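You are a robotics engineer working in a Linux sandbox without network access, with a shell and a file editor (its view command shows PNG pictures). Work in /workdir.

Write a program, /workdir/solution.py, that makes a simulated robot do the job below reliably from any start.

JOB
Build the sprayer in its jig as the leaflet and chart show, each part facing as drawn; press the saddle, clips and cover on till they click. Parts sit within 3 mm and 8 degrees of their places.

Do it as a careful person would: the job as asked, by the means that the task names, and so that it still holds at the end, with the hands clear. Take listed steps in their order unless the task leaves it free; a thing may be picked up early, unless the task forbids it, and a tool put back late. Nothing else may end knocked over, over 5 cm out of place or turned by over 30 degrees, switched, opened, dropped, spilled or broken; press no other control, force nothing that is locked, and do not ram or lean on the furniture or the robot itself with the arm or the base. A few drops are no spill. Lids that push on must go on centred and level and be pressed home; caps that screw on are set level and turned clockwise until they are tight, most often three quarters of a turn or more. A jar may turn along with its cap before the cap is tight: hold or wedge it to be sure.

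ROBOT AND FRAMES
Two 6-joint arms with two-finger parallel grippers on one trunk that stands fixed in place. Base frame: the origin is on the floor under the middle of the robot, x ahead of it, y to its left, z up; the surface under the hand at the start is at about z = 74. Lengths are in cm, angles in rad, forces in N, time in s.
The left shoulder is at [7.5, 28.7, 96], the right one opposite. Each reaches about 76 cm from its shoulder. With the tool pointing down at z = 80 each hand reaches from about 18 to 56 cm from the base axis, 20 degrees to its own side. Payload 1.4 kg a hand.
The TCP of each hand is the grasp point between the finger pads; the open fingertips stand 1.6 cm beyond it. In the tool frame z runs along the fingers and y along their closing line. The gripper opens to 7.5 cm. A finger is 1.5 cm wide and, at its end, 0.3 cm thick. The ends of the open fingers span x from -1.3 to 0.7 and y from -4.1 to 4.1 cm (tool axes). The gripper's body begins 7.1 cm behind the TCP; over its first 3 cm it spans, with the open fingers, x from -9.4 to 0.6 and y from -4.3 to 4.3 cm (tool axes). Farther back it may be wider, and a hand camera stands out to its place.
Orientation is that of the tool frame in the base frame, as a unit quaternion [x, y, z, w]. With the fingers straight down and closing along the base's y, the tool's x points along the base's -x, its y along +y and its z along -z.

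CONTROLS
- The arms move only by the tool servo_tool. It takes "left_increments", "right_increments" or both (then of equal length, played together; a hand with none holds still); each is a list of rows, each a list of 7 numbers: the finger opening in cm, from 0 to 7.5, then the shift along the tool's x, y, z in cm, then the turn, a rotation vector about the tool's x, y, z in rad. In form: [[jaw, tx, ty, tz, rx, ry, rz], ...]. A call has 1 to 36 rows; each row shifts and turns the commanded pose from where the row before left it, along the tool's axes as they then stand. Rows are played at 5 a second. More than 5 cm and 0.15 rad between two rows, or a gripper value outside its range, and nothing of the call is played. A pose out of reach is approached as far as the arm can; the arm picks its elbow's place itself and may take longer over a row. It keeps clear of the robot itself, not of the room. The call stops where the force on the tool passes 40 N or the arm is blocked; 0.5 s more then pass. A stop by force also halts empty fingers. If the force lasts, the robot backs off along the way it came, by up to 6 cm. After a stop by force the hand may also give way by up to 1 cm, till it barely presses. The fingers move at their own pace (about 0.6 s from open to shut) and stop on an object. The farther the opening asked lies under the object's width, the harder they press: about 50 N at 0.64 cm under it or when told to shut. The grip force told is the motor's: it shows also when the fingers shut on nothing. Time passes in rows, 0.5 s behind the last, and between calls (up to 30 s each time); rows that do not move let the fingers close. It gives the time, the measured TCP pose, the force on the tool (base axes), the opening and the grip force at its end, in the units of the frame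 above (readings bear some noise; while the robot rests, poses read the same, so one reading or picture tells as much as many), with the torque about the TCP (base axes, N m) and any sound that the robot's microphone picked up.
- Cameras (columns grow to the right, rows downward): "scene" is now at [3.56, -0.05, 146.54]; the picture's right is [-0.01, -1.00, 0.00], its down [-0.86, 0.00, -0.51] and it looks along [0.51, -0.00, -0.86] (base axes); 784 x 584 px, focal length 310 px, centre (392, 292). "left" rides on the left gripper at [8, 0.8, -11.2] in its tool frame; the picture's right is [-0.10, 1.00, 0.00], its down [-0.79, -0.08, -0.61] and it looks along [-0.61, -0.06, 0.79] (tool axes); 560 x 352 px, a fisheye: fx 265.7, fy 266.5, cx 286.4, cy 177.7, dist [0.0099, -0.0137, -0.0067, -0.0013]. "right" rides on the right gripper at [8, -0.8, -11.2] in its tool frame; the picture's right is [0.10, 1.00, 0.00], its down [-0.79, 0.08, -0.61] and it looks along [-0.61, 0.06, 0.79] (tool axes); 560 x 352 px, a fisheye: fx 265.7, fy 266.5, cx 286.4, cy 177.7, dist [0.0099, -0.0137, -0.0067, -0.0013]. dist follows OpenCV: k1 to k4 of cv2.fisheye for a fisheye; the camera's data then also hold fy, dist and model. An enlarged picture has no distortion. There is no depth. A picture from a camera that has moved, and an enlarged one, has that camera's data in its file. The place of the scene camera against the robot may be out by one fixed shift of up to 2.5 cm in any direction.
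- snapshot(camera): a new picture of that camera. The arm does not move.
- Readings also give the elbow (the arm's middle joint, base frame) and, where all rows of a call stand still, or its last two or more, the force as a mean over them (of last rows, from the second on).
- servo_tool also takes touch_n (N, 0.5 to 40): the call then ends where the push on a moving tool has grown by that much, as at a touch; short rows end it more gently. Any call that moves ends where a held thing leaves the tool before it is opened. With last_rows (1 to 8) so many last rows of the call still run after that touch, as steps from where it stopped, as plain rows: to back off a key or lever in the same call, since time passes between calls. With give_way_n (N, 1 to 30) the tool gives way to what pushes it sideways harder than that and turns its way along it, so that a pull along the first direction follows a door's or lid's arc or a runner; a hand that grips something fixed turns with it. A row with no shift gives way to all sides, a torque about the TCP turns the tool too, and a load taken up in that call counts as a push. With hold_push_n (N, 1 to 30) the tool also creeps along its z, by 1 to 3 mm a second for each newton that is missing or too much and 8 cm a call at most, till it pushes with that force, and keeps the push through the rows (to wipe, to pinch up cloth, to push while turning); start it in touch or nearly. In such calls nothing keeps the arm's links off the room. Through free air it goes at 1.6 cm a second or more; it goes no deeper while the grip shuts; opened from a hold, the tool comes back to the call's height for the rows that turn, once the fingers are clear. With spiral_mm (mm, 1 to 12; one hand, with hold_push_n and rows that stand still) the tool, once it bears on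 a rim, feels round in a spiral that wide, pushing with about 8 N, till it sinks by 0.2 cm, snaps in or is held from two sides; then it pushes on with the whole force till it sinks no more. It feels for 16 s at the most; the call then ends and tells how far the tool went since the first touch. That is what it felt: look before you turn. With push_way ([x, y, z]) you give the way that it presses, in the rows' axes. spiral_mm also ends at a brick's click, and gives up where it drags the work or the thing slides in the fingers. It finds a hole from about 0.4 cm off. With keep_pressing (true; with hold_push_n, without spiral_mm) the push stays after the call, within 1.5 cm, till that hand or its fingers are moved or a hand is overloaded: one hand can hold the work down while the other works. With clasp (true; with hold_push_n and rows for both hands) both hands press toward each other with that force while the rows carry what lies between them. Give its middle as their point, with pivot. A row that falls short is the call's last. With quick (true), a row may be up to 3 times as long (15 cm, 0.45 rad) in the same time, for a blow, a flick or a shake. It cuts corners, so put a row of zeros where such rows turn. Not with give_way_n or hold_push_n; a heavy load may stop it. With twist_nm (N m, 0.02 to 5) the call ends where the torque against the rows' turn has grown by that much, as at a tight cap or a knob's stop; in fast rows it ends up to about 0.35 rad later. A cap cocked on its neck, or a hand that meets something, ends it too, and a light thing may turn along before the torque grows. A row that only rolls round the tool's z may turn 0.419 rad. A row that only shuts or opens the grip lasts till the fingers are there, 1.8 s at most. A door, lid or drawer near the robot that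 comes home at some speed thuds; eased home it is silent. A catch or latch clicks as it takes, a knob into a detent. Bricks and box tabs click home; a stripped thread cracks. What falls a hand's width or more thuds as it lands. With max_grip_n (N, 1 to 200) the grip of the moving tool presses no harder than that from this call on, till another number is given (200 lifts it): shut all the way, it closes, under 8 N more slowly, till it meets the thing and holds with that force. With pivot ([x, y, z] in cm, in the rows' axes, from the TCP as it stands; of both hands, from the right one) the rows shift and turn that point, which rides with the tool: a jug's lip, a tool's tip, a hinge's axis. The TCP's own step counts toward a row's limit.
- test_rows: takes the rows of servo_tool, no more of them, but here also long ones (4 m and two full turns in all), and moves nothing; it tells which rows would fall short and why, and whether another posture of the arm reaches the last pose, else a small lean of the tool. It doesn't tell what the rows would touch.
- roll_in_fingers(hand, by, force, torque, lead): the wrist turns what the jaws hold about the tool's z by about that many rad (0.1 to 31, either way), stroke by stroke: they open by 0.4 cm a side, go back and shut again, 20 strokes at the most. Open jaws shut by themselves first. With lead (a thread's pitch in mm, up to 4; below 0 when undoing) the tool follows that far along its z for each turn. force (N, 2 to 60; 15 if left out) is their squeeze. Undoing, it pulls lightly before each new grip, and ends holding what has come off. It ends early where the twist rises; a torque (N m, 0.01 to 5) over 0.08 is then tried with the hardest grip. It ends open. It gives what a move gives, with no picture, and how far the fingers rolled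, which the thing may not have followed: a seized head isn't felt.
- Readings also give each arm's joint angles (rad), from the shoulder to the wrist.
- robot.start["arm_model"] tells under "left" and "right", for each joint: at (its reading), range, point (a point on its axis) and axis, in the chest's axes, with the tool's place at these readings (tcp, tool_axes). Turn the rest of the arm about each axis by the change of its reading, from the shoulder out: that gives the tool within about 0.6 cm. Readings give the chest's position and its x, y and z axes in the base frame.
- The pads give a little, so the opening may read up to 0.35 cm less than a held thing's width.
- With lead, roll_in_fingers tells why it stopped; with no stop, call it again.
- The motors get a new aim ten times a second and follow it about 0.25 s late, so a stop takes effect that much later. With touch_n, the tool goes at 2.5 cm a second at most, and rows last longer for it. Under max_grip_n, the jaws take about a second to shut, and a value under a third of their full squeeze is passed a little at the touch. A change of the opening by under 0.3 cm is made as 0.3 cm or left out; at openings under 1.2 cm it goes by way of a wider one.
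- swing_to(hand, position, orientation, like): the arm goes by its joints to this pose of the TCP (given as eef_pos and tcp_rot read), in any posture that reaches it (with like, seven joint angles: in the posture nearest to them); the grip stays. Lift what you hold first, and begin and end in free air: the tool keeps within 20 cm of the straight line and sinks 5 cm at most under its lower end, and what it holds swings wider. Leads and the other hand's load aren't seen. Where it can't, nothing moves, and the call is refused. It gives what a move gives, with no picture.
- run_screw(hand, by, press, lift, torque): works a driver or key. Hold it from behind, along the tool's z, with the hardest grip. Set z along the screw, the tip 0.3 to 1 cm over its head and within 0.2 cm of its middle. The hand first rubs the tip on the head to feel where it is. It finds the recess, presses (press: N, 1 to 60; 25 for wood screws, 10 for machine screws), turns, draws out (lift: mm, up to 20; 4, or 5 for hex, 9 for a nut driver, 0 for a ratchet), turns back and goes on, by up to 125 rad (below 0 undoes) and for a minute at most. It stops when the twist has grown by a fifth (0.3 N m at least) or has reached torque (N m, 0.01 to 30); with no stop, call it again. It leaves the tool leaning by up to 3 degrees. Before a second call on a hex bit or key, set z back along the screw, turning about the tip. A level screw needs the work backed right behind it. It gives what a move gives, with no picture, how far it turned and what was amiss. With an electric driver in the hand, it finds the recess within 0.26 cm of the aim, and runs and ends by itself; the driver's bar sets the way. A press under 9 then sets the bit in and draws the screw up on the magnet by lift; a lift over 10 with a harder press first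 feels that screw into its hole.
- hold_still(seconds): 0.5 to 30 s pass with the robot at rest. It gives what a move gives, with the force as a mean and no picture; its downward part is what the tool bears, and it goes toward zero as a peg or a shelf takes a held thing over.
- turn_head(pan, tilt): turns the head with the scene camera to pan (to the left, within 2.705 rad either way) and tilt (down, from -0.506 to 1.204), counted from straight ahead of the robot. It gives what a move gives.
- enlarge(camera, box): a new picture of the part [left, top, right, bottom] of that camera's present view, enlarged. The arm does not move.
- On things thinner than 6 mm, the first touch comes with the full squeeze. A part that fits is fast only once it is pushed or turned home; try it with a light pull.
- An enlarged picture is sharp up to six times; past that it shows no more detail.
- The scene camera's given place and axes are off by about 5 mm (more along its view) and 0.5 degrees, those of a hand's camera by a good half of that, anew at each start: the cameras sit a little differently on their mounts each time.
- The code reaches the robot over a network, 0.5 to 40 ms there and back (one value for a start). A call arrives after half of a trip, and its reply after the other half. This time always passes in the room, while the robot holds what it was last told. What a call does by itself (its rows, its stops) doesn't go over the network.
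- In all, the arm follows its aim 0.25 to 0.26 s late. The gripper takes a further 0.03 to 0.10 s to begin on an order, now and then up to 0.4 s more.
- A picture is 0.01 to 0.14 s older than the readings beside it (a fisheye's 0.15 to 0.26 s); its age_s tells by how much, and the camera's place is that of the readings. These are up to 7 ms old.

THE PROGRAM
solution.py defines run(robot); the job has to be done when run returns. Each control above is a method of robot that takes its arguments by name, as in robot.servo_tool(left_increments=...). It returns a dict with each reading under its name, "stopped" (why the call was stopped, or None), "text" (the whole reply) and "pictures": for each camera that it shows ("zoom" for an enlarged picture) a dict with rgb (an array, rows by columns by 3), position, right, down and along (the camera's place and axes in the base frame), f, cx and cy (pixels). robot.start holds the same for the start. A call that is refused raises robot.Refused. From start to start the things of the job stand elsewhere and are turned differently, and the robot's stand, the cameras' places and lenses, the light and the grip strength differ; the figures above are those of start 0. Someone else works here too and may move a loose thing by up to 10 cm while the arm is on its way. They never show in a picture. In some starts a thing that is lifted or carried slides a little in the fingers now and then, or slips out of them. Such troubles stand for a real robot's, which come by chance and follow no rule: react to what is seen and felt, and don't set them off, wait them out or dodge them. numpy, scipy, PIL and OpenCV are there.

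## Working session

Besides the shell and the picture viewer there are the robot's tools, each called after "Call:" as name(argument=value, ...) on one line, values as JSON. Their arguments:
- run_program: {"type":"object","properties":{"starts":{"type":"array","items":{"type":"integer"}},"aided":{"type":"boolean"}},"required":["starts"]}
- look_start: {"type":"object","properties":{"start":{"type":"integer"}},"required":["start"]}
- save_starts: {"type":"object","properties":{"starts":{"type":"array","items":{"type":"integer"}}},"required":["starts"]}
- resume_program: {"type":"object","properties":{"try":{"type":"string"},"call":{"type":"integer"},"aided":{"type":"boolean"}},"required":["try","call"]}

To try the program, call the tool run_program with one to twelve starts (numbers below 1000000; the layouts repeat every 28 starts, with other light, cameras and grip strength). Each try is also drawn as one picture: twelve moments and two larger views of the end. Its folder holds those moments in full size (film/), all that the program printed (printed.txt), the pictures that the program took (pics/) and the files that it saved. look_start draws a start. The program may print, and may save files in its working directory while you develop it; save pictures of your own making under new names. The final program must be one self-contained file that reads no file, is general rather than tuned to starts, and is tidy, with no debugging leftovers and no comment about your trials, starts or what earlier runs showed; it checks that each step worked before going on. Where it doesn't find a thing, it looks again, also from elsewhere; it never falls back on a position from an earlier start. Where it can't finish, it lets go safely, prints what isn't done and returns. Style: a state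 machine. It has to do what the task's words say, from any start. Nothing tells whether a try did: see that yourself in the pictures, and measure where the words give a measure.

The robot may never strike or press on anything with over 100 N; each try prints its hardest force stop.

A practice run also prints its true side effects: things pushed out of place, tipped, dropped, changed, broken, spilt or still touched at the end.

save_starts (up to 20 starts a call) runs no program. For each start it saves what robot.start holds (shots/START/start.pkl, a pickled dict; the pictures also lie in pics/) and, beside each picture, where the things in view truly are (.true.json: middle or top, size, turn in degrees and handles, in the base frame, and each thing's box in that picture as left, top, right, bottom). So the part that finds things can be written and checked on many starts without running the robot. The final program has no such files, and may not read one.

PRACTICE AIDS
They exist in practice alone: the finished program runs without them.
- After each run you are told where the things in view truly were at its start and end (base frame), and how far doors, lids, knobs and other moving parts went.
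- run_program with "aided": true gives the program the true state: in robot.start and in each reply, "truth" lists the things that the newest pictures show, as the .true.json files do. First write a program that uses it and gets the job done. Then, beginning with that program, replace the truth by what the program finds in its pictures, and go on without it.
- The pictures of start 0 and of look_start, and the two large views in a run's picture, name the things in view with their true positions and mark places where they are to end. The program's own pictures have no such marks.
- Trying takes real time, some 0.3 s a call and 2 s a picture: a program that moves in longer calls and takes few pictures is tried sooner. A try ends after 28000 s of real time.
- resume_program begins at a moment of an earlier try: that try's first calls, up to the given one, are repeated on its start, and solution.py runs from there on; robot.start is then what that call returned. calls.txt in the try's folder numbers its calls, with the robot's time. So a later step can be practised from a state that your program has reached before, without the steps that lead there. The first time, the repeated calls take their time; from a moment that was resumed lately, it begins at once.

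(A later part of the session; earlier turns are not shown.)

```bash
cd /workdir; cat src/j_job.py
```

```text
# ---------------------------------------------------------------- the job

GRIP_FORCE, LIGHT_FORCE, PINCH_FORCE = 30, 12, 6
SEATING_FORCE, PRESS_FORCES, COVER_FORCES = 4, (17, 23, 29), (23, 29, 34)
STEP = 0.45


def backed_off(tool, by, up=0.0):
    return shifted(tool, up * EZ - by * tool[:3, 2])


def grip_depth(part, grip):
    """How far the tool has to back off till its fingers are clear of the part."""
    points = apply(inv(grip), skin_points(part.solid))
    near = (np.abs(points[:, 1]) < 4.5) & (points[:, 0] < 1.0) & (points[:, 0] > finger_at(points[:, 2], 1) - 0.4)
    return TIP + 0.5 - points[near, 2].min(initial=0.0)


class Job:
    """The state machine. Each state is a method that returns the next state."""

    def __init__(self, robot):
        self.robot, self.bench = robot, Bench()
        self.arms = {side: Arm(robot, name) for name, side in SIDES.items()}
        self.arm = self.arms[1]
        self.ready = self.inspected = self.holding = self.ending = False
        self.part, self.before = None, ()
        self.move = self.grip = self.first_grip = self.seating = None
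        self.tries, self.doubts = Counter(), []

    def run(self, state):
        while state is not None:
            checkpoint(self, state)  #dev
            try:
                state = state()
            except (Stopped, self.robot.Refused, ValueError):
                note_stop(self)  #dev
                self.ending |= not self.allowed('recover', 8)
                state = self.recover if not self.ending or self.allowed('end', 4) else None
        missing = [part.name for part in self.bench.parts if not part.built]
        if missing:
            print('Not done: ' + ', '.join(missing))
        if self.doubts:
            print('Not surely in place: ' + ', '.join(dict.fromkeys(self.doubts)))
        if not missing and not self.doubts:
            print('The sprayer is built.')

    def allowed(self, what, times):
        """Counts a try at something for the present part, and tells whether it is still within its number."""
        self.tries[self.part and self.part.name, what] += 1
        return self.tries[self.part and self.part.name, what] <= times

    def go(self, side, tool):
        """Takes an empty hand to a pose, with the other one out of its way."""
        relief = self.bench.relief()
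        self.arm = self.arms[-side]
        self.arm.park(relief)
        self.arm = self.arms[side]
        self.arm.travel(tool, relief)

    def clear_hands(self):
        relief = self.bench.relief()
        for self.arm in (self.arm, self.arms[-self.arm.side]):
            self.arm.park(relief)

    def view_from_above(self, point, distance, *wishes):
        """Takes a hand's camera to where it looks freely down at a point; None if there is no such place."""
        found = plan_view(point, self.bench.relief(), distance, (self.arm.side, -self.arm.side), *wishes)
        if found:
            self.arms[found[0]].jaw = 6.0 if distance < 20 else WIDE_OPEN
            self.go(*found)
        return found

    # ------------------------------------------------------------ finding things

    def overview(self):
        """A sharp picture of the whole table, with both hands out of the way."""
        self.clear_hands()
        wide = self.robot.snapshot(camera='scene')['pictures']['scene']
        size = np.array(wide['rgb'].shape[1::-1])
        corners = [[size / 2 + np.array([(i, j), (i + 1, j + 1)]) * size * wide['f'] / 1760 for i in range(-2, 2)]
                   for j in (-1, 0)]
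        tiles = [[self.robot.enlarge(camera='scene', box=box.ravel().tolist())['pictures']['zoom'] for box in row]
                 for row in corners]
        view = View.of(dict(tiles[0][0], rgb=np.vstack([np.hstack([tile['rgb'] for tile in row]) for row in tiles])))
        view.T = View.of(wide).T
        return view

    def set_up(self):
        """Finds the jig, measures both arms against it, and finds the parts."""
        bench = self.bench
        for pan, tilt in ((0, 1.0), (0, 0.92), (0.2, 1.06), (-0.2, 1.06)):
            self.robot.turn_head(pan=pan, tilt=tilt)
            if bench.find_jig(self.overview()):
                break
        else:
            return self.finish
        calibration = Calibration(self.arms, bench)
        for arm in self.arms.values():
            arm.jaw, found = 4.0, 0
            for T in calibration.viewpoints(arm):
                if found < 7:
                    self.go(arm.side, T)
                    found += calibration.observe(arm)
            note('cal', arm.name, found, len(calibration.finger_views))  #dev
            if found < 3:
                return self.set_up if self.allowed('set up', 1) else self.finish
        note('calibration', calibration.unknowns[:12], calibration.unknowns[12:], (calibration.misfits(calibration.unknowns) ** 2).sum(1).round())  #dev
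        self.ready = True
        return self.survey

    def survey(self):
        """Finds where all loose things lie now."""
        view = self.overview()
        self.bench.survey(view)
        note_bench(self, view)  #dev
        return self.choose

    def choose(self):
        """Takes up the leaflet's next part; before the shell, those that have to be moved early."""
        bench = self.bench
        todo = [part for part in bench.parts if not part.built]
        if not todo or self.ending:
            return self.finish
        self.part, self.before = todo[0], ()
        if self.part is bench.shell:
            for i, part in enumerate(todo[1:-1], 1):
                if not part.stays and (part.T is None or must_move_early(part, bench, todo[:i])):
                    self.part, self.before = part, todo[:i]
                    break
        if self.part.T is None:
            return self.search
        if bench.in_shell(self.part):
            adrift = self.part.kind is COVER and COVER.apart(self.part.T, bench.seat(self.part))[0] > 3
            return self.plan if self.part.measured or adrift else self.check
        return self.inspect if self.part.kind is COVER and not self.inspected else self.plan

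    def search(self):
        """Looks over the table for a part; where that fails, at its seat, and from above with a hand's camera."""
        part, bench = self.part, self.bench
        if not self.allowed('search', 12):
            return self.finish
        self.survey()
        if part.T is None and self.seating and self.allowed('search seat', 1):
            part.T = bench.seat(part)
            return self.check
        places = [bench.jig[:3, 3] + (x, y, 0) for y in (0, 18, -18, 36, -36) for x in (8, -6, -20)]
        for place in [part.last_seen] * (part.last_seen is not None) + places:
            if part.T is not None or part.kind.large:
                break
            place = np.r_[place[:2], TABLE_Z + 2]
            if self.view_from_above(place, 27):
                bench.find_small(self.arm.look(place, 16, []), [part])
                note('scan', place, part.T is not None)  #dev
        part.stays |= part.T is None
        return self.choose if part.T is not None or self.allowed('miss', 2) else self.finish

    def sighted(self, T, anew=True, flips=FLIPS[:1]):
        """Where the hand's camera sees the loose part that should be at T; None if it isn't near.

        Anew, and where the view allows it, every way in which the part might lie there is considered.
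        For a board that stands, these flips are.
        """
        part, arm, bench = self.part, self.arm, self.bench
        kind, others = part.kind, bench.backdrop([part])
        if kind.large:
            view = arm.look(blend(arm.T, T, 0.5)[:3, 3], 13, others)
        else:
            view = arm.look(T[:3, 3], 2 * kind.reach + 1.5, others)
        if part.measured:
            return T if self.anchor(view, T, anew) else None
        standing, leaning = kind.thin and not kind.on_its_face(T), kind.levelled(T)[1] > 0.05
        if anew and not (kind.large or standing or part.confirmed) and view.T[2, 2] < -0.4:
            quality, seen = sight(kind, view, T[:3, 3], bench.ground(), 0.15, T)
        else:
            doubt, tilt = 0.6 if anew else 0.2, 0.01 + 0.03 * leaning if kind.large else 0.02
            info = spread((doubt, doubt, doubt / 2.5), (tilt, tilt, 0.04 if kind.thin or kind.large else 0.1))
            if standing and leaning:
                info = spread((doubt, doubt, doubt / 2.5), 0.03 + 0.15 * np.eye(3)[1 - kind.flat_axis], T)
            fits = [fit_pose(part.solid, T @ flip, [view], info, 0.35, search=1.6 * doubt) for flip in flips]
            fit = fits[np.argmax([bias * fit.count * (fit.score - 0.35) for bias, fit in zip((1.3, 1.1, 1, 1), fits)])]
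            quality, seen = fit.score - 0.2, fit.T
        note_fit(self, 'sight', view, part, T, seen, quality)  #dev
        return kind.nearest_twin(faced(kind, seen, [view]), T) if quality > 0.18 else None

    def sighted_from_above(self):
        """Like sighted, from a free view; a board is looked at from the front, which tells which way up it is."""
        part, kind = self.part, self.part.kind
        part.confirmed = False
        if self.view_from_above(part.middle(), 27 if kind.large else 19, (), kind.front[None] @ part.T[:3, :3].T):
            return self.sighted(part.T, True, FLIPS[:4 if kind.thin else 1])

    def anchor(self, view, T, first):
        """Corrects the arm's bias by where a view shows the shell, else all the work; the part in hand is at T."""
        bench, arm, part = self.bench, self.arm, self.part
        others, views = view.others, [view]
        marks = [(bench.work(), bench.jig, [others[0], others[-1]])] * 2
        if bench.shell.built and not part.kind.large:
            marks.insert(0, (SHELL.solid, bench.shell.T, [thing for thing in others if thing[0] is not SHELL.solid]))
            if first:
                views.insert(0, arm.look(blend(T, bench.shell.T, 0.3)[:3, 3], 13, others[:-1]))
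        best = (0.0, None)
        for (solid, base, around), doubt in zip(marks, (0.35, 0.35, 1.3)[-len(marks):] if first else (0.12, 0.35)):
            if best[0] < 0.5:
                for each in views:
                    each.others = around + [(part.solid, T)]
                fit = fit_pose(solid, base, views, spread(doubt, doubt / 30), 0.25, arm.T[:3, 3], 1.5 * doubt)
                note_fit(self, 'base', views[0], None, base, fit.T, fit.score, solid, count=fit.count)  #dev
                if fit.score > best[0] + 0.07:
                    best = fit.score, base @ inv(fit.T)
        view.others = others
        found = best[0] > (0.3 if part.kind is COVER else 0.37)
        if found:
            arm.correct(best[1], view)
        return found

    def inspect(self):
        """Before the cover hides it, measures how the shell has shifted and takes up again what has left its seat."""
        bench, self.inspected = self.bench, True
        if self.view_from_above(bench.shell.middle(), 27):
            view = self.arm.look(bench.shell.middle(), 15, [])
            bench.follow_shell(view)
            for part in bench.unseated(view):
                note('UNSEATED', part.name)  #dev
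                part.built = part.measured = False
        return self.choose

    # ------------------------------------------------------------ picking a part up

    def plan(self):
        """Chooses the part's next move; one that sits badly and has no better grip is taken back as it was put in."""
        part, bench = self.part, self.bench
        if not self.allowed('plan', 28):
            return self.finish
        source, move = plan_pick(part, bench, self.before)
        if part.measured and self.seating and (move is None or move.rough) and self.allowed('take back', 2):
            tool = shifted(self.seating.target @ self.seating.grip, -0.1 * EZ)
            source, move = part.T, self.seating._replace(grip=inv(part.T) @ tool, stop='aside')
        self.move = move
        note_move(self, source)  #dev
        out_of_reach = move is None or move.rough and len(part.failures) > 3
        if out_of_reach and not (part.kind.large or bench.in_shell(part)) and plan_sweep(part, bench) and self.allowed('sweep', 6):
            return self.sweep
        if move is None:
            if self.before and not self.allowed('no early plan', 1):
                part.stays = True
                return self.choose
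            if part.measured and part.kind.apart(part.T, bench.seat(part))[0] < 0.5:
                self.doubts.append(part.name)
                return self.accept
            part.lose()
            return self.search if self.allowed('no plan', 2) else self.finish
        part.T, self.grip = source, self.move.grip
        return self.approach

    def sweep(self):
        """Draws a part that no grip reaches toward an arm, with the fingertips bearing on it."""
        part, bench = self.part, self.bench
        seen = self.sighted_from_above()
        part.T, part.failures = part.T if seen is None else seen, []
        found = (seen is not None or not self.allowed('not seen', 1)) and plan_sweep(part, bench)
        if found:
            side, start, end = found
            note('sweep', _desc(side, start), _desc(side, end))  #dev
            self.arms[side].jaw = PRESS_GAP
            self.go(side, shifted(start, 1.5 * EZ))
            self.arm.settle(shifted(start, 1.0 * EZ), 0.15, 0.3)
            for goal in (shifted(start, -0.6 * EZ), shifted(end, -0.8 * EZ), shifted(end, 3 * EZ)):
                self.arm.line(goal, 0.7)
                note('  at', (self.arm.T - goal)[:3, 3], self.arm.force, true_of(self, part.name))  #dev
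        part.lose()
        return self.search

    def opening(self, tool):
        """The widest opening for which there is room round the part."""
        relief, least = self.bench.relief(), self.move.width + 2 * (0.3 if self.move.stop == 'aside' else PICK_SPARE)
        extras = [more for more in (0.25, 0.5) if relief.sunk(apply(tool, finger_cloud(least, more + 0.25)), 0.2) < 0]
        return min(WIDE_OPEN, least + 2 * max(extras, default=0))

    def approach(self):
        """Brings the open fingers round the part, sighting it twice on the way unless it is hidden and just confirmed."""
        part, depth = self.part, grip_depth(self.part, self.grip)
        arm = self.arms[self.move.side]
        arm.jaw = self.opening(part.T @ self.grip)
        self.go(arm.side, backed_off(part.T @ self.grip, depth + 2.5, 1.0))
        for last in (False, True):
            seen = self.sighted(part.T, not last)
            if seen is None and not part.confirmed:
                part.failures.append((arm.side, self.grip))
                return self.look_again
            seen = part.T if seen is None else seen
            shift, angle = part.kind.apart(seen, part.T)
            part.T = seen
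            if shift > 1.0 or angle > 0.2:
                return self.plan
            arm.reach(backed_off(seen @ self.grip, depth), 0.1 if last else 0.3, 0.35)
< truncated lines 299-405 >
...n float(np.clip(self.bench.relief([self.part]).sunk(fingers) + 0.1, least, planned + 0.6))

    def mouth(self):
        """How far above its place the part begins to enter it."""
        return self.part.kind.entry if self.move.stop in ('seat', 'slot') else 0.0

    def tool_for(self, offset):
        """The tool's pose that has the held part at its place, or so far from it."""
        held = self.held()
        place = self.bench.seat(self.part) if self.move.stop == 'seat' else self.move.target
        return self.part.kind.nearest_twin(shifted(place, offset), held) @ self.grip

    def carry(self):
        """Takes the part over its next place, high enough for it to pass even if it should droop in the fingers."""
        part, arm, move = self.part, self.arm, self.move
        load = apply(inv(self.grip), skin_points(part.solid)[::3])
        droop = 0.22 * np.linalg.norm(load, axis=1).max()
        goal = shifted(move.target, (self.mouth() + 1.0 + 0.7 * droop) * EZ) @ self.grip
        if move.stop == 'table':
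            goal = shifted(move.target, 1.5 * EZ) @ move.grip
        elif not reachable(arm.side, move.target @ self.grip @ LEANS[:len(LEANS) * 3 // 4]).any():
            return self.lay_aside
        self.inspected = False
        arm.travel(goal, self.bench.relief([part]), load, 2.0 + droop)
        return self.put_down if move.stop == 'table' else self.align

    def lay_aside(self):
        """Plans to put the held part down, so that it can be taken better."""
        part, arm = self.part, self.arm
        part.failures.append((arm.side, self.move.grip))
        arm.line(shifted(arm.T, 3 * EZ))
        in_hand, move = plan_put_down(part, self.bench, arm.side, self.grip)
        if move is None or not self.allowed('lay aside', 4):
            stood = part.kind.thin and not part.kind.on_its_face(part.T)
            move = self.move._replace(target=part.T, grip=self.grip, stop='slot' if stood else 'table')
        else:
            self.grip = self.first_grip = inv(in_hand)
        self.move = move
        note_move(self, self.held())  #dev
        return self.carry

    def align(self):
        """Brings the part just over the mouth of its place."""
        part, arm, anchored = self.part, self.arm, False
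        for looks in range(4):
            view = self.look_at_load()
            if not self.measure_grip(view, 0.3) and not looks and self.allowed('unseen', 1):
                return self.lay_aside
            anchored |= self.anchor(view, self.held(), not anchored)
            goal = arm.attainable(self.tool_for((0.35 + max(self.mouth(), self.rise())) * EZ))
            error = twist_between(arm.T, goal, self.held()[:3, 3])
            note('align', error[:3], error[3:] / DEG)  #dev
            if looks > 1 and error[2] < -0.7 and self.allowed('held up', 2):
                arm.relax()
                return self.lay_aside
            arm.settle(goal, 0.05, 0.3)
            if norm(error[:2]) < 0.15 and abs(error[2]) < 0.5 and norm(error[3:]) * part.kind.reach < 0.25:
                break
        return self.lay_aside if not anchored and self.move.stop == 'seat' and self.allowed('adrift', 1) else self.insert

    def lower(self, aside, rise):
        """Lowers the part in short steps, and tells how far above its place it stays.

        It is steered on the way till its place guides it; from there on it goes straight down.
        """
        arm, closing = self.arm, self.part.kind is COVER
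        goal, guided = self.tool_for(aside + rise * EZ), self.mouth() - (0.3 if closing else 0.65) - rise
        left, stalls = (arm.T - goal)[2, 3], 0
        while left > 0.07 and stalls < 2:
            step = STEP if left > guided else left
            over = goal if left > guided else shifted(arm.T, -left * EZ)
            arm.line(shifted(over, max(left - step, -0.1) * EZ), 0.2 if closing else 0.5)
            if (arm.T - goal)[2, 3] > max(guided, 0.07):
                arm.steer(goal, 0.09)
            stalls += left - (arm.T - goal)[2, 3] < 0.3 * min(step, left)
            left = (arm.T - goal)[2, 3]
            note('  step', (arm.T - goal)[:3, 3], arm.force)  #dev
        for _ in range(2):
            if (arm.T - goal)[2, 3] > 0.25 and arm.force[2] < 4:
                arm.push(-1.5 * EZ, arm.T[:3, 3])
                note('  push', (arm.T - goal)[:3, 3], arm.force)  #dev
        view = self.look_at_load()
        self.measure_grip(view, 0.3)
        self.anchor(view, self.held(), False)
        note('inserted rise', rise, (arm.T - self.tool_for(np.zeros(3)))[:3, 3])  #dev
        return (arm.T - self.tool_for(np.zeros(3)))[2, 3]

    def insert(self):
        """Puts the part in; where it catches, it is tried a little aside, mostly along the camera's sight."""
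        arm, kind, rise = self.arm, self.part.kind, self.rise()
        ahead = unit((self.held() - arm.camera())[:3, 3] * (1, 1, 0))
        deep_enough = max(rise + (0.2 if kind in ARCHES else 0.27), 0 if kind.large else self.mouth() - 0.65, 0.6 * (not self.mouth()))
        offsets = [(0, 0), (0.22, 0), (-0.22, 0), (0, 0.16), (0, -0.16), (0.45, 0), (-0.45, 0)]
        if kind.thin and not self.by_edges():
            offsets = [(0, 0), (-0.25, 0), (0.25, 0), (-0.5, 0), (0.5, 0), (0, 0.16), (0, -0.16), (-0.75, 0), (0.75, 0)]
        for along, across in offsets:
            aside = along * ahead + across * np.cross(EZ, ahead)
            if along or across:
                arm.relax()
                arm.line(shifted(arm.T, 0.4 * EZ), 0.6)
                arm.settle(self.tool_for(aside + (0.35 + max(self.mouth(), rise)) * EZ), 0.05, 0.3)
            if self.lower(aside, rise) < deep_enough:
                return self.release
        arm.relax()
        return self.lay_aside if self.allowed('caught', 2) else self.release

    def put_down(self):
        """Sets the part on a level spot."""
        part, arm, target = self.part, self.arm, self.move.target
        self.measure_grip(self.look_at_load(), 0.3)
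        tool = target @ self.move.grip
        T = part.kind.nearest_twin(tool @ inv(self.grip), target)
        level = part.kind.levelled(T)[0] if part.kind.levelled(target)[1] < 0.05 else T
        floor = apply(target, part.solid.corners)[:, 2].min()
        goal = part.kind.lying(level[:3, :3], (*level[:2, 3], floor)) @ inv(T) @ tool
        goal = goal if reachable(arm.side, goal) else tool
        arm.reach(shifted(goal, 0.5 * EZ), 0.3, 0.3)
        arm.line(shifted(goal, -0.2 * EZ), 0.5)
        note('down', twist_between(arm.T, goal, goal[:3, 3]), arm.force)  #dev
        return self.release

    def release(self):
        """Opens the fingers as far as there is room, and backs off along them."""
        part, arm, width = self.part, self.arm, self.move.width
        part.T, tool, relief = self.held(), arm.T, self.bench.relief([part])
        spares = [spare for spare in (0.3, PICK_SPARE) if relief.sunk(apply(tool, finger_cloud(width, spare + 0.15))) < 0]
        arm.relax()
        self.holding = False
        self.seating = self.move._replace(grip=self.grip, target=part.T) if self.move.stop == 'seat' else None
        arm.set_jaw(width + 2 * max(spares, default=RELEASE_SPARE))
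        note('released', arm.gap, (arm.T - tool)[:3, 3])  #dev
        depth = grip_depth(part, self.grip)
        arm.line(backed_off(tool, depth), 0.8)
        arm.line(backed_off(tool, depth + 1.5, 1.0))
        note_truth(self)  #dev
        return self.check if self.move.stop == 'seat' else self.relocate

    # ------------------------------------------------------------ checking, mending and pressing

    def look_at_part(self):
        """A view of the part in work, made true by the shell or the jig; none if they aren't seen."""
        part, arm = self.part, self.arm
        view = arm.look(blend(arm.T, part.T, 0.7 if part.kind.large else 1)[:3, 3],
                        14 if part.kind.large else max(4.5, part.kind.reach + 2), self.bench.backdrop([part]))
        return [view] if self.anchor(view, part.T, True) else []

    def fit_in_shell(self, views):
        """The pose of the part in work that fits these views best; if it isn't at its seat, it may be turned."""
        part = self.part
        seat = part.kind.nearest_twin(self.bench.rest(part), part.T)
        starts = [(part.T, 0.6)] + [(seat, 0)] * (part.kind.apart(part.T, seat)[0] < 3)
        fits = [fit_pose(part.solid, T, views, spread(0.3, 0.12), 0.3, search=search) for T, search in starts]
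        if max(fit.score for fit in fits) < 0.55 and not part.kind.large:
            T = starts[-1][0]
            fits += [fit_pose(part.solid, moved(T, np.r_[0, 0, 0.2, angle * axis], T[:3, 3]), views, spread(0.5, 0.2), 0.45, search=0.7)
                     for axis in T[:3, :3].T for angle in (-0.6, -0.3, 0.3, 0.6)]
        fit = max(fits, key=lambda fit: fit.score)
        return fit._replace(T=faced(part.kind, fit.T, views))

    def check(self):
        """Measures from two or three sides how the part lies in its seat."""
        part, bench, kind = self.part, self.bench, self.part.kind
        if not self.allowed('check', 14):
            return self.finish
        near_hand = norm((self.arm.T - part.T)[:3, 3]) < (16 if kind.large else 9)
        views, fit = self.look_at_part() if near_hand else [], None
        for looks in range(3):
            rays = [unit(part.T[:3, 3] - view.T[:3, 3]) for view in views]
            if self.view_from_above(part.middle(), 27 if kind.large else 19, rays, np.outer((1, -1), part.T[:3, :3] @ kind.front)):
                views = self.look_at_part() + views
            if len(views) < 2:
                continue
            fit = self.fit_in_shell(views)
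            shift, angle = map(norm, bench.astray(part, fit.T))
            for k, view in enumerate(views): note_fit(self, 'placed%d' % k, view, part, kind.nearest_twin(bench.seat(part), fit.T), fit.T, fit.score, count=fit.count, quiet=k)  #dev
            note('CHECK', part.name, shift, angle / DEG)  #dev
            leeway = 1.6 if part.clicked else 1.45 if self.tries[part.name, 'check'] > 4 else 1.0 if len(views) < 3 else 1.3
            if fit.score > 0.42 and shift < 0.2 * leeway and angle < 5.5 * DEG * leeway ** 0.7:
                part.T = fit.T
                return self.press if kind.snaps and not part.clicked and self.allowed('press', 3) else self.accept
            if len(views) > 2 or fit.score > 0.5 and kind.snaps and not part.clicked:
                break
        if fit is None or fit.score < 0.35:
            bench.dismiss(part)
            return self.search
        part.T, part.measured = fit.T, True
        return self.mend

    def mend(self):
        """Chooses how to set right a part that doesn't sit well: by a pinch, a press, or a new grip."""
        part, (shift, rot) = self.part, self.bench.astray(self.part, self.part.T)
        if part.clicked and not part.kind.large:
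            self.doubts.append(part.name)
            return self.accept
        if norm(shift[:2]) < 0.45 and norm(rot) < 30 * DEG:
            turned = part.kind is JET and abs(rot[2]) > 0.6 * norm(rot)
            if part.kind is JET and self.seating and (turned or part.presses) and self.allowed('pinch', 3):
                return self.pinch
            if (part.kind.snaps or part.kind is JET and not turned) and norm(rot) < 20 * DEG and self.allowed('press', 3):
                return self.press
        return self.plan

    def pinch(self):
        """Squares the part by shutting the fingers lightly where they let go of it."""
        self.move, self.grip = self.seating, self.seating.grip
        part, tool, arm = self.part, self.move.target @ self.grip, self.arms[self.move.side]
        depth, arm.jaw = grip_depth(part, self.grip), self.move.width + 2 * PICK_SPARE
        self.go(arm.side, backed_off(tool, depth + 1.5, 1.0))
        self.look_at_part()
        arm.reach(backed_off(tool, depth), 0.2, 0.3)
        arm.reach(tool, 0.08, 0.15)
        arm.set_jaw(0, PINCH_FORCE)
        note('pinch', arm.gap)  #dev
        return self.release

    def press(self):
        """Presses the part down with the fingertips: one that snaps till it clicks, any other lightly."""
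        part, bench, kind = self.part, self.bench, self.part.kind
        T = kind.nearest_twin(part.T, bench.seat(part))
        for spot in kind.press_at:
            point = apply(T, spot)
            across = T[:3, kind.flat_axis] * (kind in ARCHES)
            found = not part.clicked and plan_press(point, bench.relief(), across, part.presses)
            if not found:
                continue
            part.presses.append(found)
            side, tool = found
            arm = self.arms[side]
            arm.jaw = PRESS_GAP
            self.go(side, shifted(tool, 2 * EZ))
            note('press', arm.name, _desc(side, tool))  #dev
            self.look_at_part()
            for force in COVER_FORCES if kind is COVER else PRESS_FORCES if kind.snaps else [SEATING_FORCE]:
                if not part.clicked:
                    arm.reach(shifted(tool, 0.5 * EZ), 0.06, 0.2)
                    arm.line(shifted(tool, -0.1 * EZ), 0.5)
                    note('touch', (arm.T - tool)[:3, 3], arm.force)  #dev
                    part.clicked = arm.press(point, force) and kind.snaps
                    arm.line(shifted(tool, 2 * EZ))
                    note_truth(self)  #dev
        self.arm.set_jaw(4.0)
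        return self.check

    def accept(self):
        part, bench = self.part, self.bench
        part.T, part.built = part.T if part is bench.shell else bench.rest(part), True
        if part.kind.snaps and not part.clicked:
            self.doubts.append(part.name)
        self.seating = None
        note_truth(self, True)  #dev
        return self.choose

    # ------------------------------------------------------------ troubles and the end

    def recover(self):
        """After a move that was stopped: lifts the hand, and goes on with its load or looks for the part."""
        part, arm, bench = self.part, self.arm, self.bench
        arm.resume()
        if self.holding and self.gripping():
            arm.line(shifted(arm.T, 1.5 * EZ))
            return self.carry if self.allowed('carry on', 1) and not self.ending else self.lay_aside
        if self.holding:
            T, self.holding = self.held(), False
            part.T = shifted(T, bench.relief([part]).sunk(apply(T, part.solid.corners)) * EZ)
        arm.line(backed_off(arm.T, 2.0, 2.0))
        if not self.ready:
            return self.finish if self.ending else self.set_up
        if part is not None and part.T is not None and not part.built:
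            part.measured = False
            if not bench.in_shell(part):
                part.lose()
        return self.choose

    def finish(self):
        self.clear_hands()


def run(robot):
    robot = Recorder(robot)  #dev
    if resumed(robot): return  #dev
    job = Job(robot)
    job.run(job.set_up)
```

```bash
cd /workdir; sed -n 296,408p src/j_job.py
```

```text
            if shift > 1.0 or angle > 0.2:
                return self.plan
            arm.reach(backed_off(seen @ self.grip, depth), 0.1 if last else 0.3, 0.35)
        tool, bearing = part.T @ self.grip, 0.35 * EZ * (self.by_edges() and part.kind.on_its_face(part.T))
        arm.line(shifted(tool, bearing), 0.6)
        arm.settle(shifted(tool, bearing), 0.08, 0.1)
        if bearing.any():
            arm.line(shifted(tool, -bearing), 0.3)
        miss = (arm.T - tool)[:3, 3]
        note('reach', miss, arm.force, 'open', arm.jaw - self.move.width)  #dev
        if 0.15 < miss[2] < 0.55 and norm(miss[:2]) > 0.15:
            arm.relax()
            part.T = shifted(part.T, miss[2] * EZ)
            arm.reach(shifted(part.T @ self.grip, 0.1 * EZ), 0.08, 0.15)
            miss = (arm.T - part.T @ self.grip)[:3, 3]
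            note('reach again', miss, arm.force)  #dev
        return self.grasp if norm(miss) < 0.45 else self.let_go

    def look_again(self):
        """Looks down at a part that wasn't recognised; if it isn't there, it is searched for."""
        part = self.part
        seen = self.sighted_from_above()
        if seen is None:
            self.bench.dismiss(part)
            return self.search
        part.T, part.confirmed = seen, not part.measured
        return self.plan

    def by_edges(self):
        return self.part.kind.thin and self.move.width > 1

    def gripping(self):
        least = 0 if self.move.rough else self.move.width - (0.5 if self.part.kind.snaps else 0.33)
        return max(least, 0.015) < self.arm.gap < self.move.width + 0.1

    def grasp(self):
        part, arm, planned = self.part, self.arm, inv(self.grip)
        off = twist_between(planned, inv(arm.T) @ part.T, np.zeros(3))
        self.grip = self.first_grip = inv(moved(planned, off * (1, 0, 1, 0, 1, 0), np.zeros(3)))
        arm.set_jaw(0, LIGHT_FORCE if part.kind in ARCHES or self.by_edges() else GRIP_FORCE)
        note('gap', arm.gap, self.move.width, 'F', arm.force)  #dev
        if not self.gripping():
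            return self.let_go
        self.holding = True
        part.measured = part.confirmed = part.clicked = False
        arm.line(shifted(arm.T, 2.5 * EZ))
        if self.measure_grip(self.look_at_load(), 0.6, self.by_edges() or not part.kind.thin) or self.move.rough:
            askew = part.kind.apart(inv(self.grip), planned)[1] > 0.2 and not part.kind.large
            unready = askew or part.kind is COVER and not self.inspected
            return self.lay_aside if self.move.stop == 'aside' or unready and self.move.stop == 'seat' else self.carry
        arm.line(shifted(arm.T, -2.2 * EZ))
        return self.let_go

    def let_go(self):
        """Gives up a grip; the part is then sighted anew."""
        arm, tool = self.arm, self.arm.T
        self.holding = False
        self.part.failures.append((arm.side, self.move.grip))
        arm.relax()
        arm.set_jaw(max(arm.gap, self.move.width) + 2 * PICK_SPARE)
        arm.line(backed_off(tool, grip_depth(self.part, self.grip) + 1.5, 1.0))
        return self.relocate

    def relocate(self):
        part = self.part
        part.measured = part.confirmed = False
        if not self.bench.in_shell(part):
            seen = self.sighted_from_above() if self.by_edges() else self.sighted(part.T)
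            if seen is None:
                part.lose()
            part.T = seen
        return self.survey if part is self.bench.shell and self.tries[part.name, 'caught'] else self.choose

    def held(self):
        return self.arm.T @ inv(self.grip)

    def look_at_load(self):
        part, arm = self.part, self.arm
        middle = blend(arm.T, self.held(), 0.5 if part.kind.large else 1)[:3, 3]
        return arm.look(middle, 13 if part.kind.large else max(4.5, part.kind.reach + 1.5), self.bench.backdrop([part]))

    def measure_grip(self, view, search, may_turn=False):
        """Measures how the part lies in the fingers, where it may have slid, and tells whether it is seen there."""
        part, arm, T = self.part, self.arm, self.held()
        tcp, square, pitch = arm.T[:3, 3], *((0.03, 0.1) if part.kind.large else (0.01, 0.015))
        info = spread(0.3, 0.2) if self.move.rough else spread((0.12, 0.03, 0.12), (square, pitch, square), arm.T)
        fit = fit_pose(part.solid, T, [view], info, 0.3, tcp, search, arm.T @ inv(self.first_grip))
        if fit.score < (0.45 if may_turn else 0.3):
            info = spread((0.4, 0.03, 0.4), (square, 0.15 if may_turn else pitch, square), arm.T)
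            angles = (0, -0.25, 0.25, -0.5, 0.5) if may_turn else (0,)
            starts = [moved(T, np.r_[0, 0, 0, angle * arm.T[:3, 1]], tcp) for angle in angles]
            slid = max((fit_pose(part.solid, start, [view], info, 0.35, tcp, 1.2) for start in starts), key=lambda fit: fit.score)
            if slid.score > max(0.45, fit.score + 0.17) and slid.count > 0.7 * fit.count:
                note('SLID', fit.score, slid.score)  #dev
                fit, self.first_grip = slid, inv(slid.T) @ arm.T
        note_fit(self, 'held', view, part, T, fit.T, fit.score, count=fit.count)  #dev
        if fit.score > 0.3:
            self.grip = inv(fit.T) @ arm.T
        return fit.score > 0.16

    # ------------------------------------------------------------ putting it in

    def rise(self):
        """How far above its seat the part is to be let go, so that neither it nor the fingers bear on anything."""
        if self.move.stop != 'seat':
            return 0.0
        seat = self.part.kind.nearest_twin(self.bench.seat(self.part), self.move.target)
        fingers = apply(seat @ self.grip, finger_cloud(self.move.width, 0.1))
        least, planned = 0.25 * self.part.kind.snaps + 0.15 * (self.part.kind is COVER), (self.move.target - seat)[2, 3]
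        return float(np.clip(self.bench.relief([self.part]).sunk(fingers) + 0.1, least, planned + 0.6))

    def mouth(self):
        """How far above its place the part begins to enter it."""
```

```bash
cd /workdir; cat src/f_finder.py
```

```text
# ---------------------------------------------------------------- height maps

class Relief:
    """The height of some things over a grid in the base frame."""
    CELL = 0.1
    LOW, HIGH = np.array([10.0, -80.0]), np.array([95.0, 80.0])

    def __init__(self, things=()):
        self.height = np.full(np.round((self.HIGH - self.LOW) / self.CELL).astype(int), TABLE_Z, np.float32)
        self.grown = {}
        for solid, T in things:
            for piece in solid.pieces:
                self.add(piece, T)

    def add(self, piece, T):
        corners = apply(T, piece.corners)
        low, high = self.cells(corners.min(0)), self.cells(corners.max(0)) + 1
        x, y = ((np.arange(low[i], high[i]) * self.CELL + self.LOW[i]).astype(np.float32) for i in (0, 1))
        normals = piece.normals @ T[:3, :3].T
        top, bottom = corners[:, 2].max(), -1e3
        for (a, b, c), d in zip(normals.tolist(), (piece.offsets + normals @ T[:3, 3] + 0.02).tolist()):
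            level = (d - a * x[:, None] - b * y) / (c if abs(c) > 1e-3 else math.copysign(1e-3, c))
            top, bottom = (top, np.maximum(bottom, level)) if math.copysign(1, c) < 0 else (np.minimum(top, level), bottom)
        patch = self.height[low[0]:high[0], low[1]:high[1]]
        np.maximum(patch, np.where(top >= bottom, top, 0), out=patch)

    def cells(self, points):
        index = np.rint((points[..., :2] - self.LOW) / self.CELL).astype(int)
        return np.clip(index, 0, np.array(self.height.shape) - 1)

    def under(self, points, margin=0.0):
        """The greatest height within a margin of each point; the least, for a margin below zero."""
        if margin and margin not in self.grown:
            side = 2 * round(abs(margin) / self.CELL) + 1
            shape = cv2.getStructuringElement(cv2.MORPH_ELLIPSE if side < 16 else cv2.MORPH_RECT, (side, side))
            self.grown[margin] = (cv2.dilate if margin > 0 else cv2.erode)(self.height, shape)
        index = self.cells(points)
        return self.grown.get(margin, self.height)[index[..., 0], index[..., 1]]

    def sunk(self, points, margin=0.0):
        """How deep the deepest of each set of points lies under the surface."""
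        return (self.under(points, margin) - points[..., 2]).max(-1)


# ---------------------------------------------------------------- finding the large things

class Plan:
    """A view redrawn as a map of the table's top."""
    CELL = 0.4

    def __init__(self, view, level=TABLE_Z + 0.8):
        self.x, self.y = (np.arange(Relief.LOW[i], Relief.HIGH[i], self.CELL) for i in (0, 1))
        self.view, self.level = view, level
        points = np.stack([*np.meshgrid(self.x, self.y, indexing='ij'), np.full((len(self.x), len(self.y)), level)], -1)
        small = view.whole(5.5)
        pixels = small.project(points)
        self.seen = small.shows(pixels, 0)
        self.colours = small.colours(pixels)
        u, v = chroma(self.colours)
        self.table = self.seen & (likeness(self.colours, PAINT['table']) > 0.3) & (v > 0.12)
        self.plain = (self.seen & (np.hypot(u, v) < 0.22) & (self.colours.mean(2) > 0.16)).astype(np.float32)

    def cells(self, points):
        return (points[..., :2] - Relief.LOW) / self.CELL

    def cover(self, mask, solid, T, value=1):
        """Paints what a thing hides of the map."""
        for piece in solid.pieces:
            flat = self.cells(self.view.on_level(self.view.project(apply(T, piece.corners)), self.level))
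            cv2.fillConvexPoly(mask, cv2.convexHull(np.rint(flat[:, ::-1] * 8).astype(np.int32)), value, shift=3)
        return mask

    def guesses(self, solid, z, yaws, taken, count, fallen=False):
        """The poses, best first, in which a solid's outline fits a plain patch; only a fallen one lies on what is taken."""
        half = math.ceil(np.linalg.norm(solid.corners[:, :2], axis=1).max() / self.CELL) + 5
        evidence = np.where(taken, 0, np.where(self.table, -1, self.plain)).astype(np.float32)
        body = np.where(taken, 0.3 if fallen else -1, evidence).astype(np.float32)
        upright = np.zeros((2 * half + 1, 2 * half + 1), np.float32)
        for piece in solid.pieces:
            flat = np.rint((piece.corners[:, 1::-1] / self.CELL + half) * 8).astype(np.int32)
            cv2.fillConvexPoly(upright, cv2.convexHull(flat), 1, shift=3)
        found = []
        for yaw in yaws:
            inside = cv2.warpAffine(upright, cv2.getRotationMatrix2D((half, half), yaw / DEG, 1), upright.shape)
            border = cv2.dilate(inside, np.ones((7, 7))) - inside
            score = (cv2.filter2D(body, -1, inside / inside.sum()) - cv2.filter2D(evidence, -1, border / border.sum()))
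            for _ in range(2):
                i, j = np.unravel_index(score.argmax(), score.shape)
                found.append((score[i, j], pose(rz(yaw), (self.x[i], self.y[j], z))))
                score[max(0, i - 20):i + 20, max(0, j - 20):j + 20] = -9
        chosen = []
        for score, T in sorted(found, key=lambda f: -f[0]):
            if (fallen or score > 0.6) and all(norm(T[:3, 3] - S[:3, 3]) > 4 or T[:3, 0] @ S[:3, 0] < 0.95 for S in chosen):
                chosen.append(T)
        return chosen[:count]

    def find(self, solid, z, yaws, taken, others, info):
        """Fits, best first, of a large thing that lies on the table."""
        fits = []
        for T in self.guesses(solid, z, yaws, taken, 4):
            view = self.view.around(apply(T, solid.middle), solid.radius + 3)
            view.others = others
            rough = fit_pose(solid, T, [view], info, reach=0.8, search=2.5, most=350)
            fits.append(fit_pose(solid, rough.T, [view], info, reach=0.3, mean=T, most=500))
        return sorted(fits, key=lambda fit: -fit.score)


def rested(kind, T, ground):
    """The pose that a large part takes when it is let down from T and tips over what it meets."""
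    for _ in range(2):
        points, weight = apply(T, skin_points(kind.solid)[::5]), apply(T, kind.weight_at)
        x, y, _ = (points - weight).T
        lift, roll, pitch = linprog((1, 0, 0), np.c_[-np.ones(len(x)), -y, x], points[:, 2] - ground.under(points),
                                    bounds=[(None, None), (-0.12, 0.12), (-0.12, 0.12)]).x
        T = moved(T, np.r_[0, 0, lift, roll, pitch, 0], weight)
    return T


def find_fallen(kind, starts, view, ground):
    """The best fit, near one of these level poses, of a large part that may lean on other things."""
    small, info = view.whole(10), spread((2, 2, 0.7), 0.12)
    fits = [fit_pose(kind.solid, rested(kind, T, ground), [small], info, 1.2, search=6.0, most=200) for T in starts]
    for count, angle, picture in ((6, 0.15, small), (3, 0.1, small), (1, 0.05, view)):
        best = [fit.T for fit in sorted(fits, key=lambda fit: -fit.score)[:count]]
        fits = [fit_pose(kind.solid, moved(T, np.r_[0, 0, 0, angle * axis], T[:3, 3]), [picture], info, 0.8, search=1.5, most=300)
                for T in best for axis in np.r_[np.eye(3), -np.eye(3), np.zeros((1, 3))]]
    return max(fits, key=lambda fit: fit.score)


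# ---------------------------------------------------------------- finding the small parts

def spots(view, paint, where):
    """The places, clearest first, at which a view of about 10 pixels a cm shows a patch of this paint."""
    mask = (likeness(view.smooth(0.8), paint) > 0.55).astype(np.float32)
    share = cv2.GaussianBlur(mask, (0, 0), 4.5) + 0.2 * cv2.GaussianBlur(mask, (0, 0), 12)
    rows, columns = np.nonzero((share > 0.2) & (share == cv2.dilate(share, np.ones((15, 15)))))
    order = np.argsort(-share[rows, columns])
    points = view.on_level(np.c_[columns, rows][order], TABLE_Z + 1.3)
    return points[where(points)]


def reaching_out(mask):
    """Those parts of a mask that run on along its border."""
    count, labels = cv2.connectedComponents(mask.astype(np.uint8))
    touches = np.bincount(np.r_[labels[0], labels[-1], labels[:, 0], labels[:, -1]], minlength=count)
    return mask & (touches[labels] > 12)


class Patch:
    """A small picture of a place, and how much better than the background each paint explains it."""

    def __init__(self, kind, view, point, span=2.0):
        self.kind, self.solid = kind, kind.solid
        self.view = view = view.around(point, span * kind.reach + 0.3, 88)
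        self.rays = view.rays(view.pixels())
        _, behind, normals = cast(view.others, view.T[:3, 3], self.rays.reshape(-1, 3))
        behind, colours = behind.reshape(88, 88), view.smooth(0.4)
        explained = np.zeros((88, 88), np.float32)
        for paint in np.unique(behind):
            explained[behind == paint] = likeness(colours[behind == paint], paint)
        plate = (behind == PAINT['grey']) & (normals[:, 2] > 0.9).reshape(88, 88)
        if plate.sum() > 2000:
            light = colours[plate].mean(1)
            explained[plate] *= np.interp(light / np.median(light), (0.4, 0.6, 1.3, 1.6), (0, 1, 1, 0.2))
        self.likes = {paint: likeness(colours, paint).astype(np.float32)
                      for paint in set(self.solid.paints) - {PAINT['any']}}
        for paint in set(self.likes) - {kind.paint}:
            explained[reaching_out(self.likes[paint] * (1 - explained) > 0.5)] = 1
        self.gains = {paint: np.log((0.08 + like) / (0.08 + 0.8 * explained)) for paint, like in self.likes.items()}
        self.spare = self.likes[kind.paint] * (1 - explained)
        self.likes[kind.paint] *= 1 - 0.5 * explained

    def paints(self, T, rays):
        return cast([(self.solid, T)], self.view.T[:3, 3], rays.reshape(-1, 3))[1].reshape(rays.shape[:2])

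    def slide(self, T):
        """The evidence for a pose when it is shifted to where it fits best, and the shifted pose."""
        middle = self.view.on_level(np.full(2, 43.5), T[2, 3])
        paints = self.paints(pose(T[:3, :3], middle), self.rays[22:66, 22:66])
        score = sum(cv2.matchTemplate(gain, (paints == paint).astype(np.float32), cv2.TM_CCORR)
                    for paint, gain in self.gains.items())
        row, column = np.unravel_index(score.argmax(), score.shape)
        return score[row, column], pose(T[:3, :3], self.view.on_level(np.array([column, row]) + 21.5, T[2, 3]))

    def judge(self, T):
        """The evidence for a pose, and from 0 to 1 how well the colours fit with none left over round it."""
        paints = self.paints(T, self.rays)
        masks = {paint: paints == paint for paint in self.likes if (paints == paint).any()}
        if not masks:
            return 0.0, 0.0
        inside = (paints > 0).astype(np.uint8)
        border = cv2.dilate(inside, np.ones((13, 13))) > cv2.dilate(inside, np.ones((3, 3)))
        share = np.average([self.likes[paint][mask].mean() for paint, mask in masks.items()],
                           weights=[mask.sum() ** 0.7 for mask in masks.values()])
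        return (sum(self.gains[paint][mask].sum() for paint, mask in masks.items()),
                share * max(0.0, 1 - 1.5 * self.spare[border].mean()))

    def likely_poses(self, ground, count):
        """The best few poses that differ clearly, each also leaned where that helps."""
        floor = ground.under(self.view.on_level(np.full(2, 43.5), TABLE_Z + 1.5))
        trials = [self.slide(shifted(T, floor * EZ)) for T in self.kind.ways_to_lie()]
        trials.sort(key=lambda trial: -trial[0] * (1 + 0.04 * (trial[1][2, 2] > 0.7)))
        chosen = []
        for score, T in trials:
            if len(chosen) < count and score > max(30, 0.65 * trials[0][0]):
                if all(self.kind.apart(T, other)[1] > 0.7 for _, other in chosen):
                    chosen.append((score, T))
        for score, T in chosen:
            leaned = T
            for angle in (0.35, 0.2, 0.2):
                turned = [self.slide(pose(turn(way * angle * axis) @ leaned[:3, :3], T[:3, 3]))
                          for axis in np.eye(3) for way in (-1, 1)]
                score, leaned = max(turned + [(score, leaned)], key=lambda trial: trial[0])
            yield [T, leaned] if self.kind.levelled(leaned)[1] > 0.1 else [T]


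def settled(solid, T, eye, ground):
    """The pose moved along the line of sight till the solid rests on the ground."""
    ray = unit(T[:3, 3] - eye)
    for _ in range(3):
        T = shifted(T, ray * ground.sunk(apply(T, solid.corners), -0.4) / ray[2])
    return T


Sighting = namedtuple('Sighting', 'quality T')
FLIPS = pose([np.eye(3), rz(np.pi), rx(np.pi), ry(np.pi)])


def resting_fit(kind, T, view, ground, height_error, search=0.0):
    """The part's pose near T, lying flat unless it clearly leans, and how well its edges fit."""
    solid, eye = kind.solid, view.T[:3, 3]
    T = settled(solid, T, eye, ground)
    free = fit_pose(solid, T, [view], spread((0.6, 0.6, 0.2 + height_error), 0.2), 0.35, search=search, most=300)
    T, lean = kind.levelled(free.T)
    corners = apply(free.T, solid.corners)
    unpropped = ground.under(corners, 0.5).max() < TABLE_Z + 0.1
    if lean > 0.1 and ground.sunk(corners, -0.4) > 0.2:
        free = free._replace(T=settled(solid, free.T, eye, ground))
    if lean > 0.3 and not unpropped:
        return free
    flat = fit_pose(solid, settled(solid, T, eye, ground), [view],
                    spread((0.4, 0.4, height_error), (0.006, 0.006, 0.2)), 0.2, most=300)
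    return flat if flat.score > free.score - (0.2 if unpropped else 0.07) or lean < 0.06 else free


def best_flip(kind, T, views, flips, lead):
    """The pose T, unless the edges and colours in the views speak for one of these flips by such a lead."""
    patches, rated = [Patch(kind, view, T[:3, 3], 1.3) for view in views], []
    for flip in flips:
        fit = fit_pose(kind.solid, T @ flip, views, spread(0.15, 0.03), 0.35, search=0.3)
        rated.append(fit.count * (fit.score - 0.35) + sum(patch.judge(fit.T)[0] for patch in patches) / 140)
    note('flips', np.array(rated) - rated[0])  #dev
    return T @ flips[np.argmax(rated + lead * np.eye(len(flips))[0])]


def faced(kind, T, views):
    """The pose T; for the jet, turned end for end if it would stand on its nose, or that shows at the other end."""
    if kind is not JET or abs(T[2, 1]) > 0.7:
        return T @ FLIPS[1] if kind is JET and T[2, 1] > 0 else T
    return best_flip(kind, T, views, FLIPS[:2], 0.4)


def sight(kind, view, point, ground, height_error, expected=None):
    """The best explanation of what lies at a point as a part of this kind; in doubt it lies upright, or as expected.

    A part is only expected in a near view, where its edges tell more than its colours.
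    """
    close, edge_share = view.around(point, 2 * kind.reach + 1), 0.4 if expected is None else 0.8
    fits = [] if expected is None else [resting_fit(kind, expected, close, ground, height_error, 0.8)]
    for rank, poses in enumerate(Patch(kind, view, point).likely_poses(ground, 8)):
        fits += [resting_fit(kind, T, close, ground, height_error) for T in poses]
        if rank > 1 and max(fit.score for fit in fits) > max(0.7, edge_share):
            break
    if not fits:
        return Sighting(0.0, None)
    best = max(fits, key=lambda fit: fit.score)
    fits += [best._replace(T=best.T @ flip) for flip in FLIPS[1:] if kind.thin]
    patch = Patch(kind, view, best.T[:3, 3], 1.3)
    rated = []
    for fit in fits:
        evidence, agreement = patch.judge(fit.T)
        bias = (1 + 0.04 * (fit.T[2, 2] > 0.7)) * (1 - 0.03 * (kind.levelled(fit.T)[1] > 0.1))
        bias *= 1 + 0.08 * (expected is not None and kind.apart(fit.T, expected)[1] < 0.3)
        rated.append((max(evidence, 0) * (1 - edge_share * (1 - fit.score)) * bias, Sighting(fit.score * agreement, fit.T)))
    return max(rated, key=lambda entry: entry[0])[1]


def find_parts(kinds, view, ground, where, known, ghosts, slots):
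    """The best sighting for each of these kinds, no two in one place; None where there is none.

    ghosts are the kinds and places of sightings that did not hold up; the like of them counts for less.
    slots are the poses in which the kitting boards can hold some kinds; these are looked at, too.
    """
    sightings, small = [], view.whole(10.5)
    for kind in dict.fromkeys(kinds):
        points = spots(small, kind.paint, where)[:40]
        ranked = sorted(((Patch(kind, view, point).spare[32:56, 32:56].mean(), point) for point in points),
                        key=lambda entry: -entry[0])
        tried, seen = [], []
        if kind in slots and view.shows(view.project(slots[kind][:3, 3]), 30):
            quality, T = sight(kind, view, slots[kind][:3, 3], ground, 0.05, slots[kind])
            seen.append(Sighting(quality * (1 + 0.5 * (kind.apart(T, slots[kind])[0] < 0.8)), T))
        for spare, point in ranked:
            if spare > 0.02 and len(tried) < 7 and all(norm(point - p) > 0.6 * kind.solid.radius for p in tried):
                tried.append(point)
                seen.append(sight(kind, view, point, ground, 0.05))
        for quality, T in seen:
            refuted = sum(other is kind and norm(place - T[:3, 3]) < 1.5 for other, place in ghosts) if quality else 0
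            sightings.append((kind, Sighting(quality * 0.6 ** refuted, T)))
    found, taken = [None] * len(kinds), list(known)
    for kind, (quality, T) in sorted(sightings, key=lambda s: -s[1].quality):
        free = [i for i, other in enumerate(kinds) if other is kind and found[i] is None]
        if free and quality > 0.15 and not any(overlap(kind.solid, T, *other) for other in taken):
            found[free[0]] = Sighting(quality, T)
            taken.append((kind.solid, T))
    return found


def overlap(a, A, b, B):
    """Whether two small solids would be in one place."""
    def inside(solid, T, other, S):
        points = apply(inv(S) @ T, np.vstack([solid.middles, (solid.corners + solid.middle) / 2]))
        return (((points > other.lo - 0.1) & (points < other.hi + 0.1)).all(1)).mean() > 0.25
    return inside(a, A, b, B) or inside(b, B, a, A)
```

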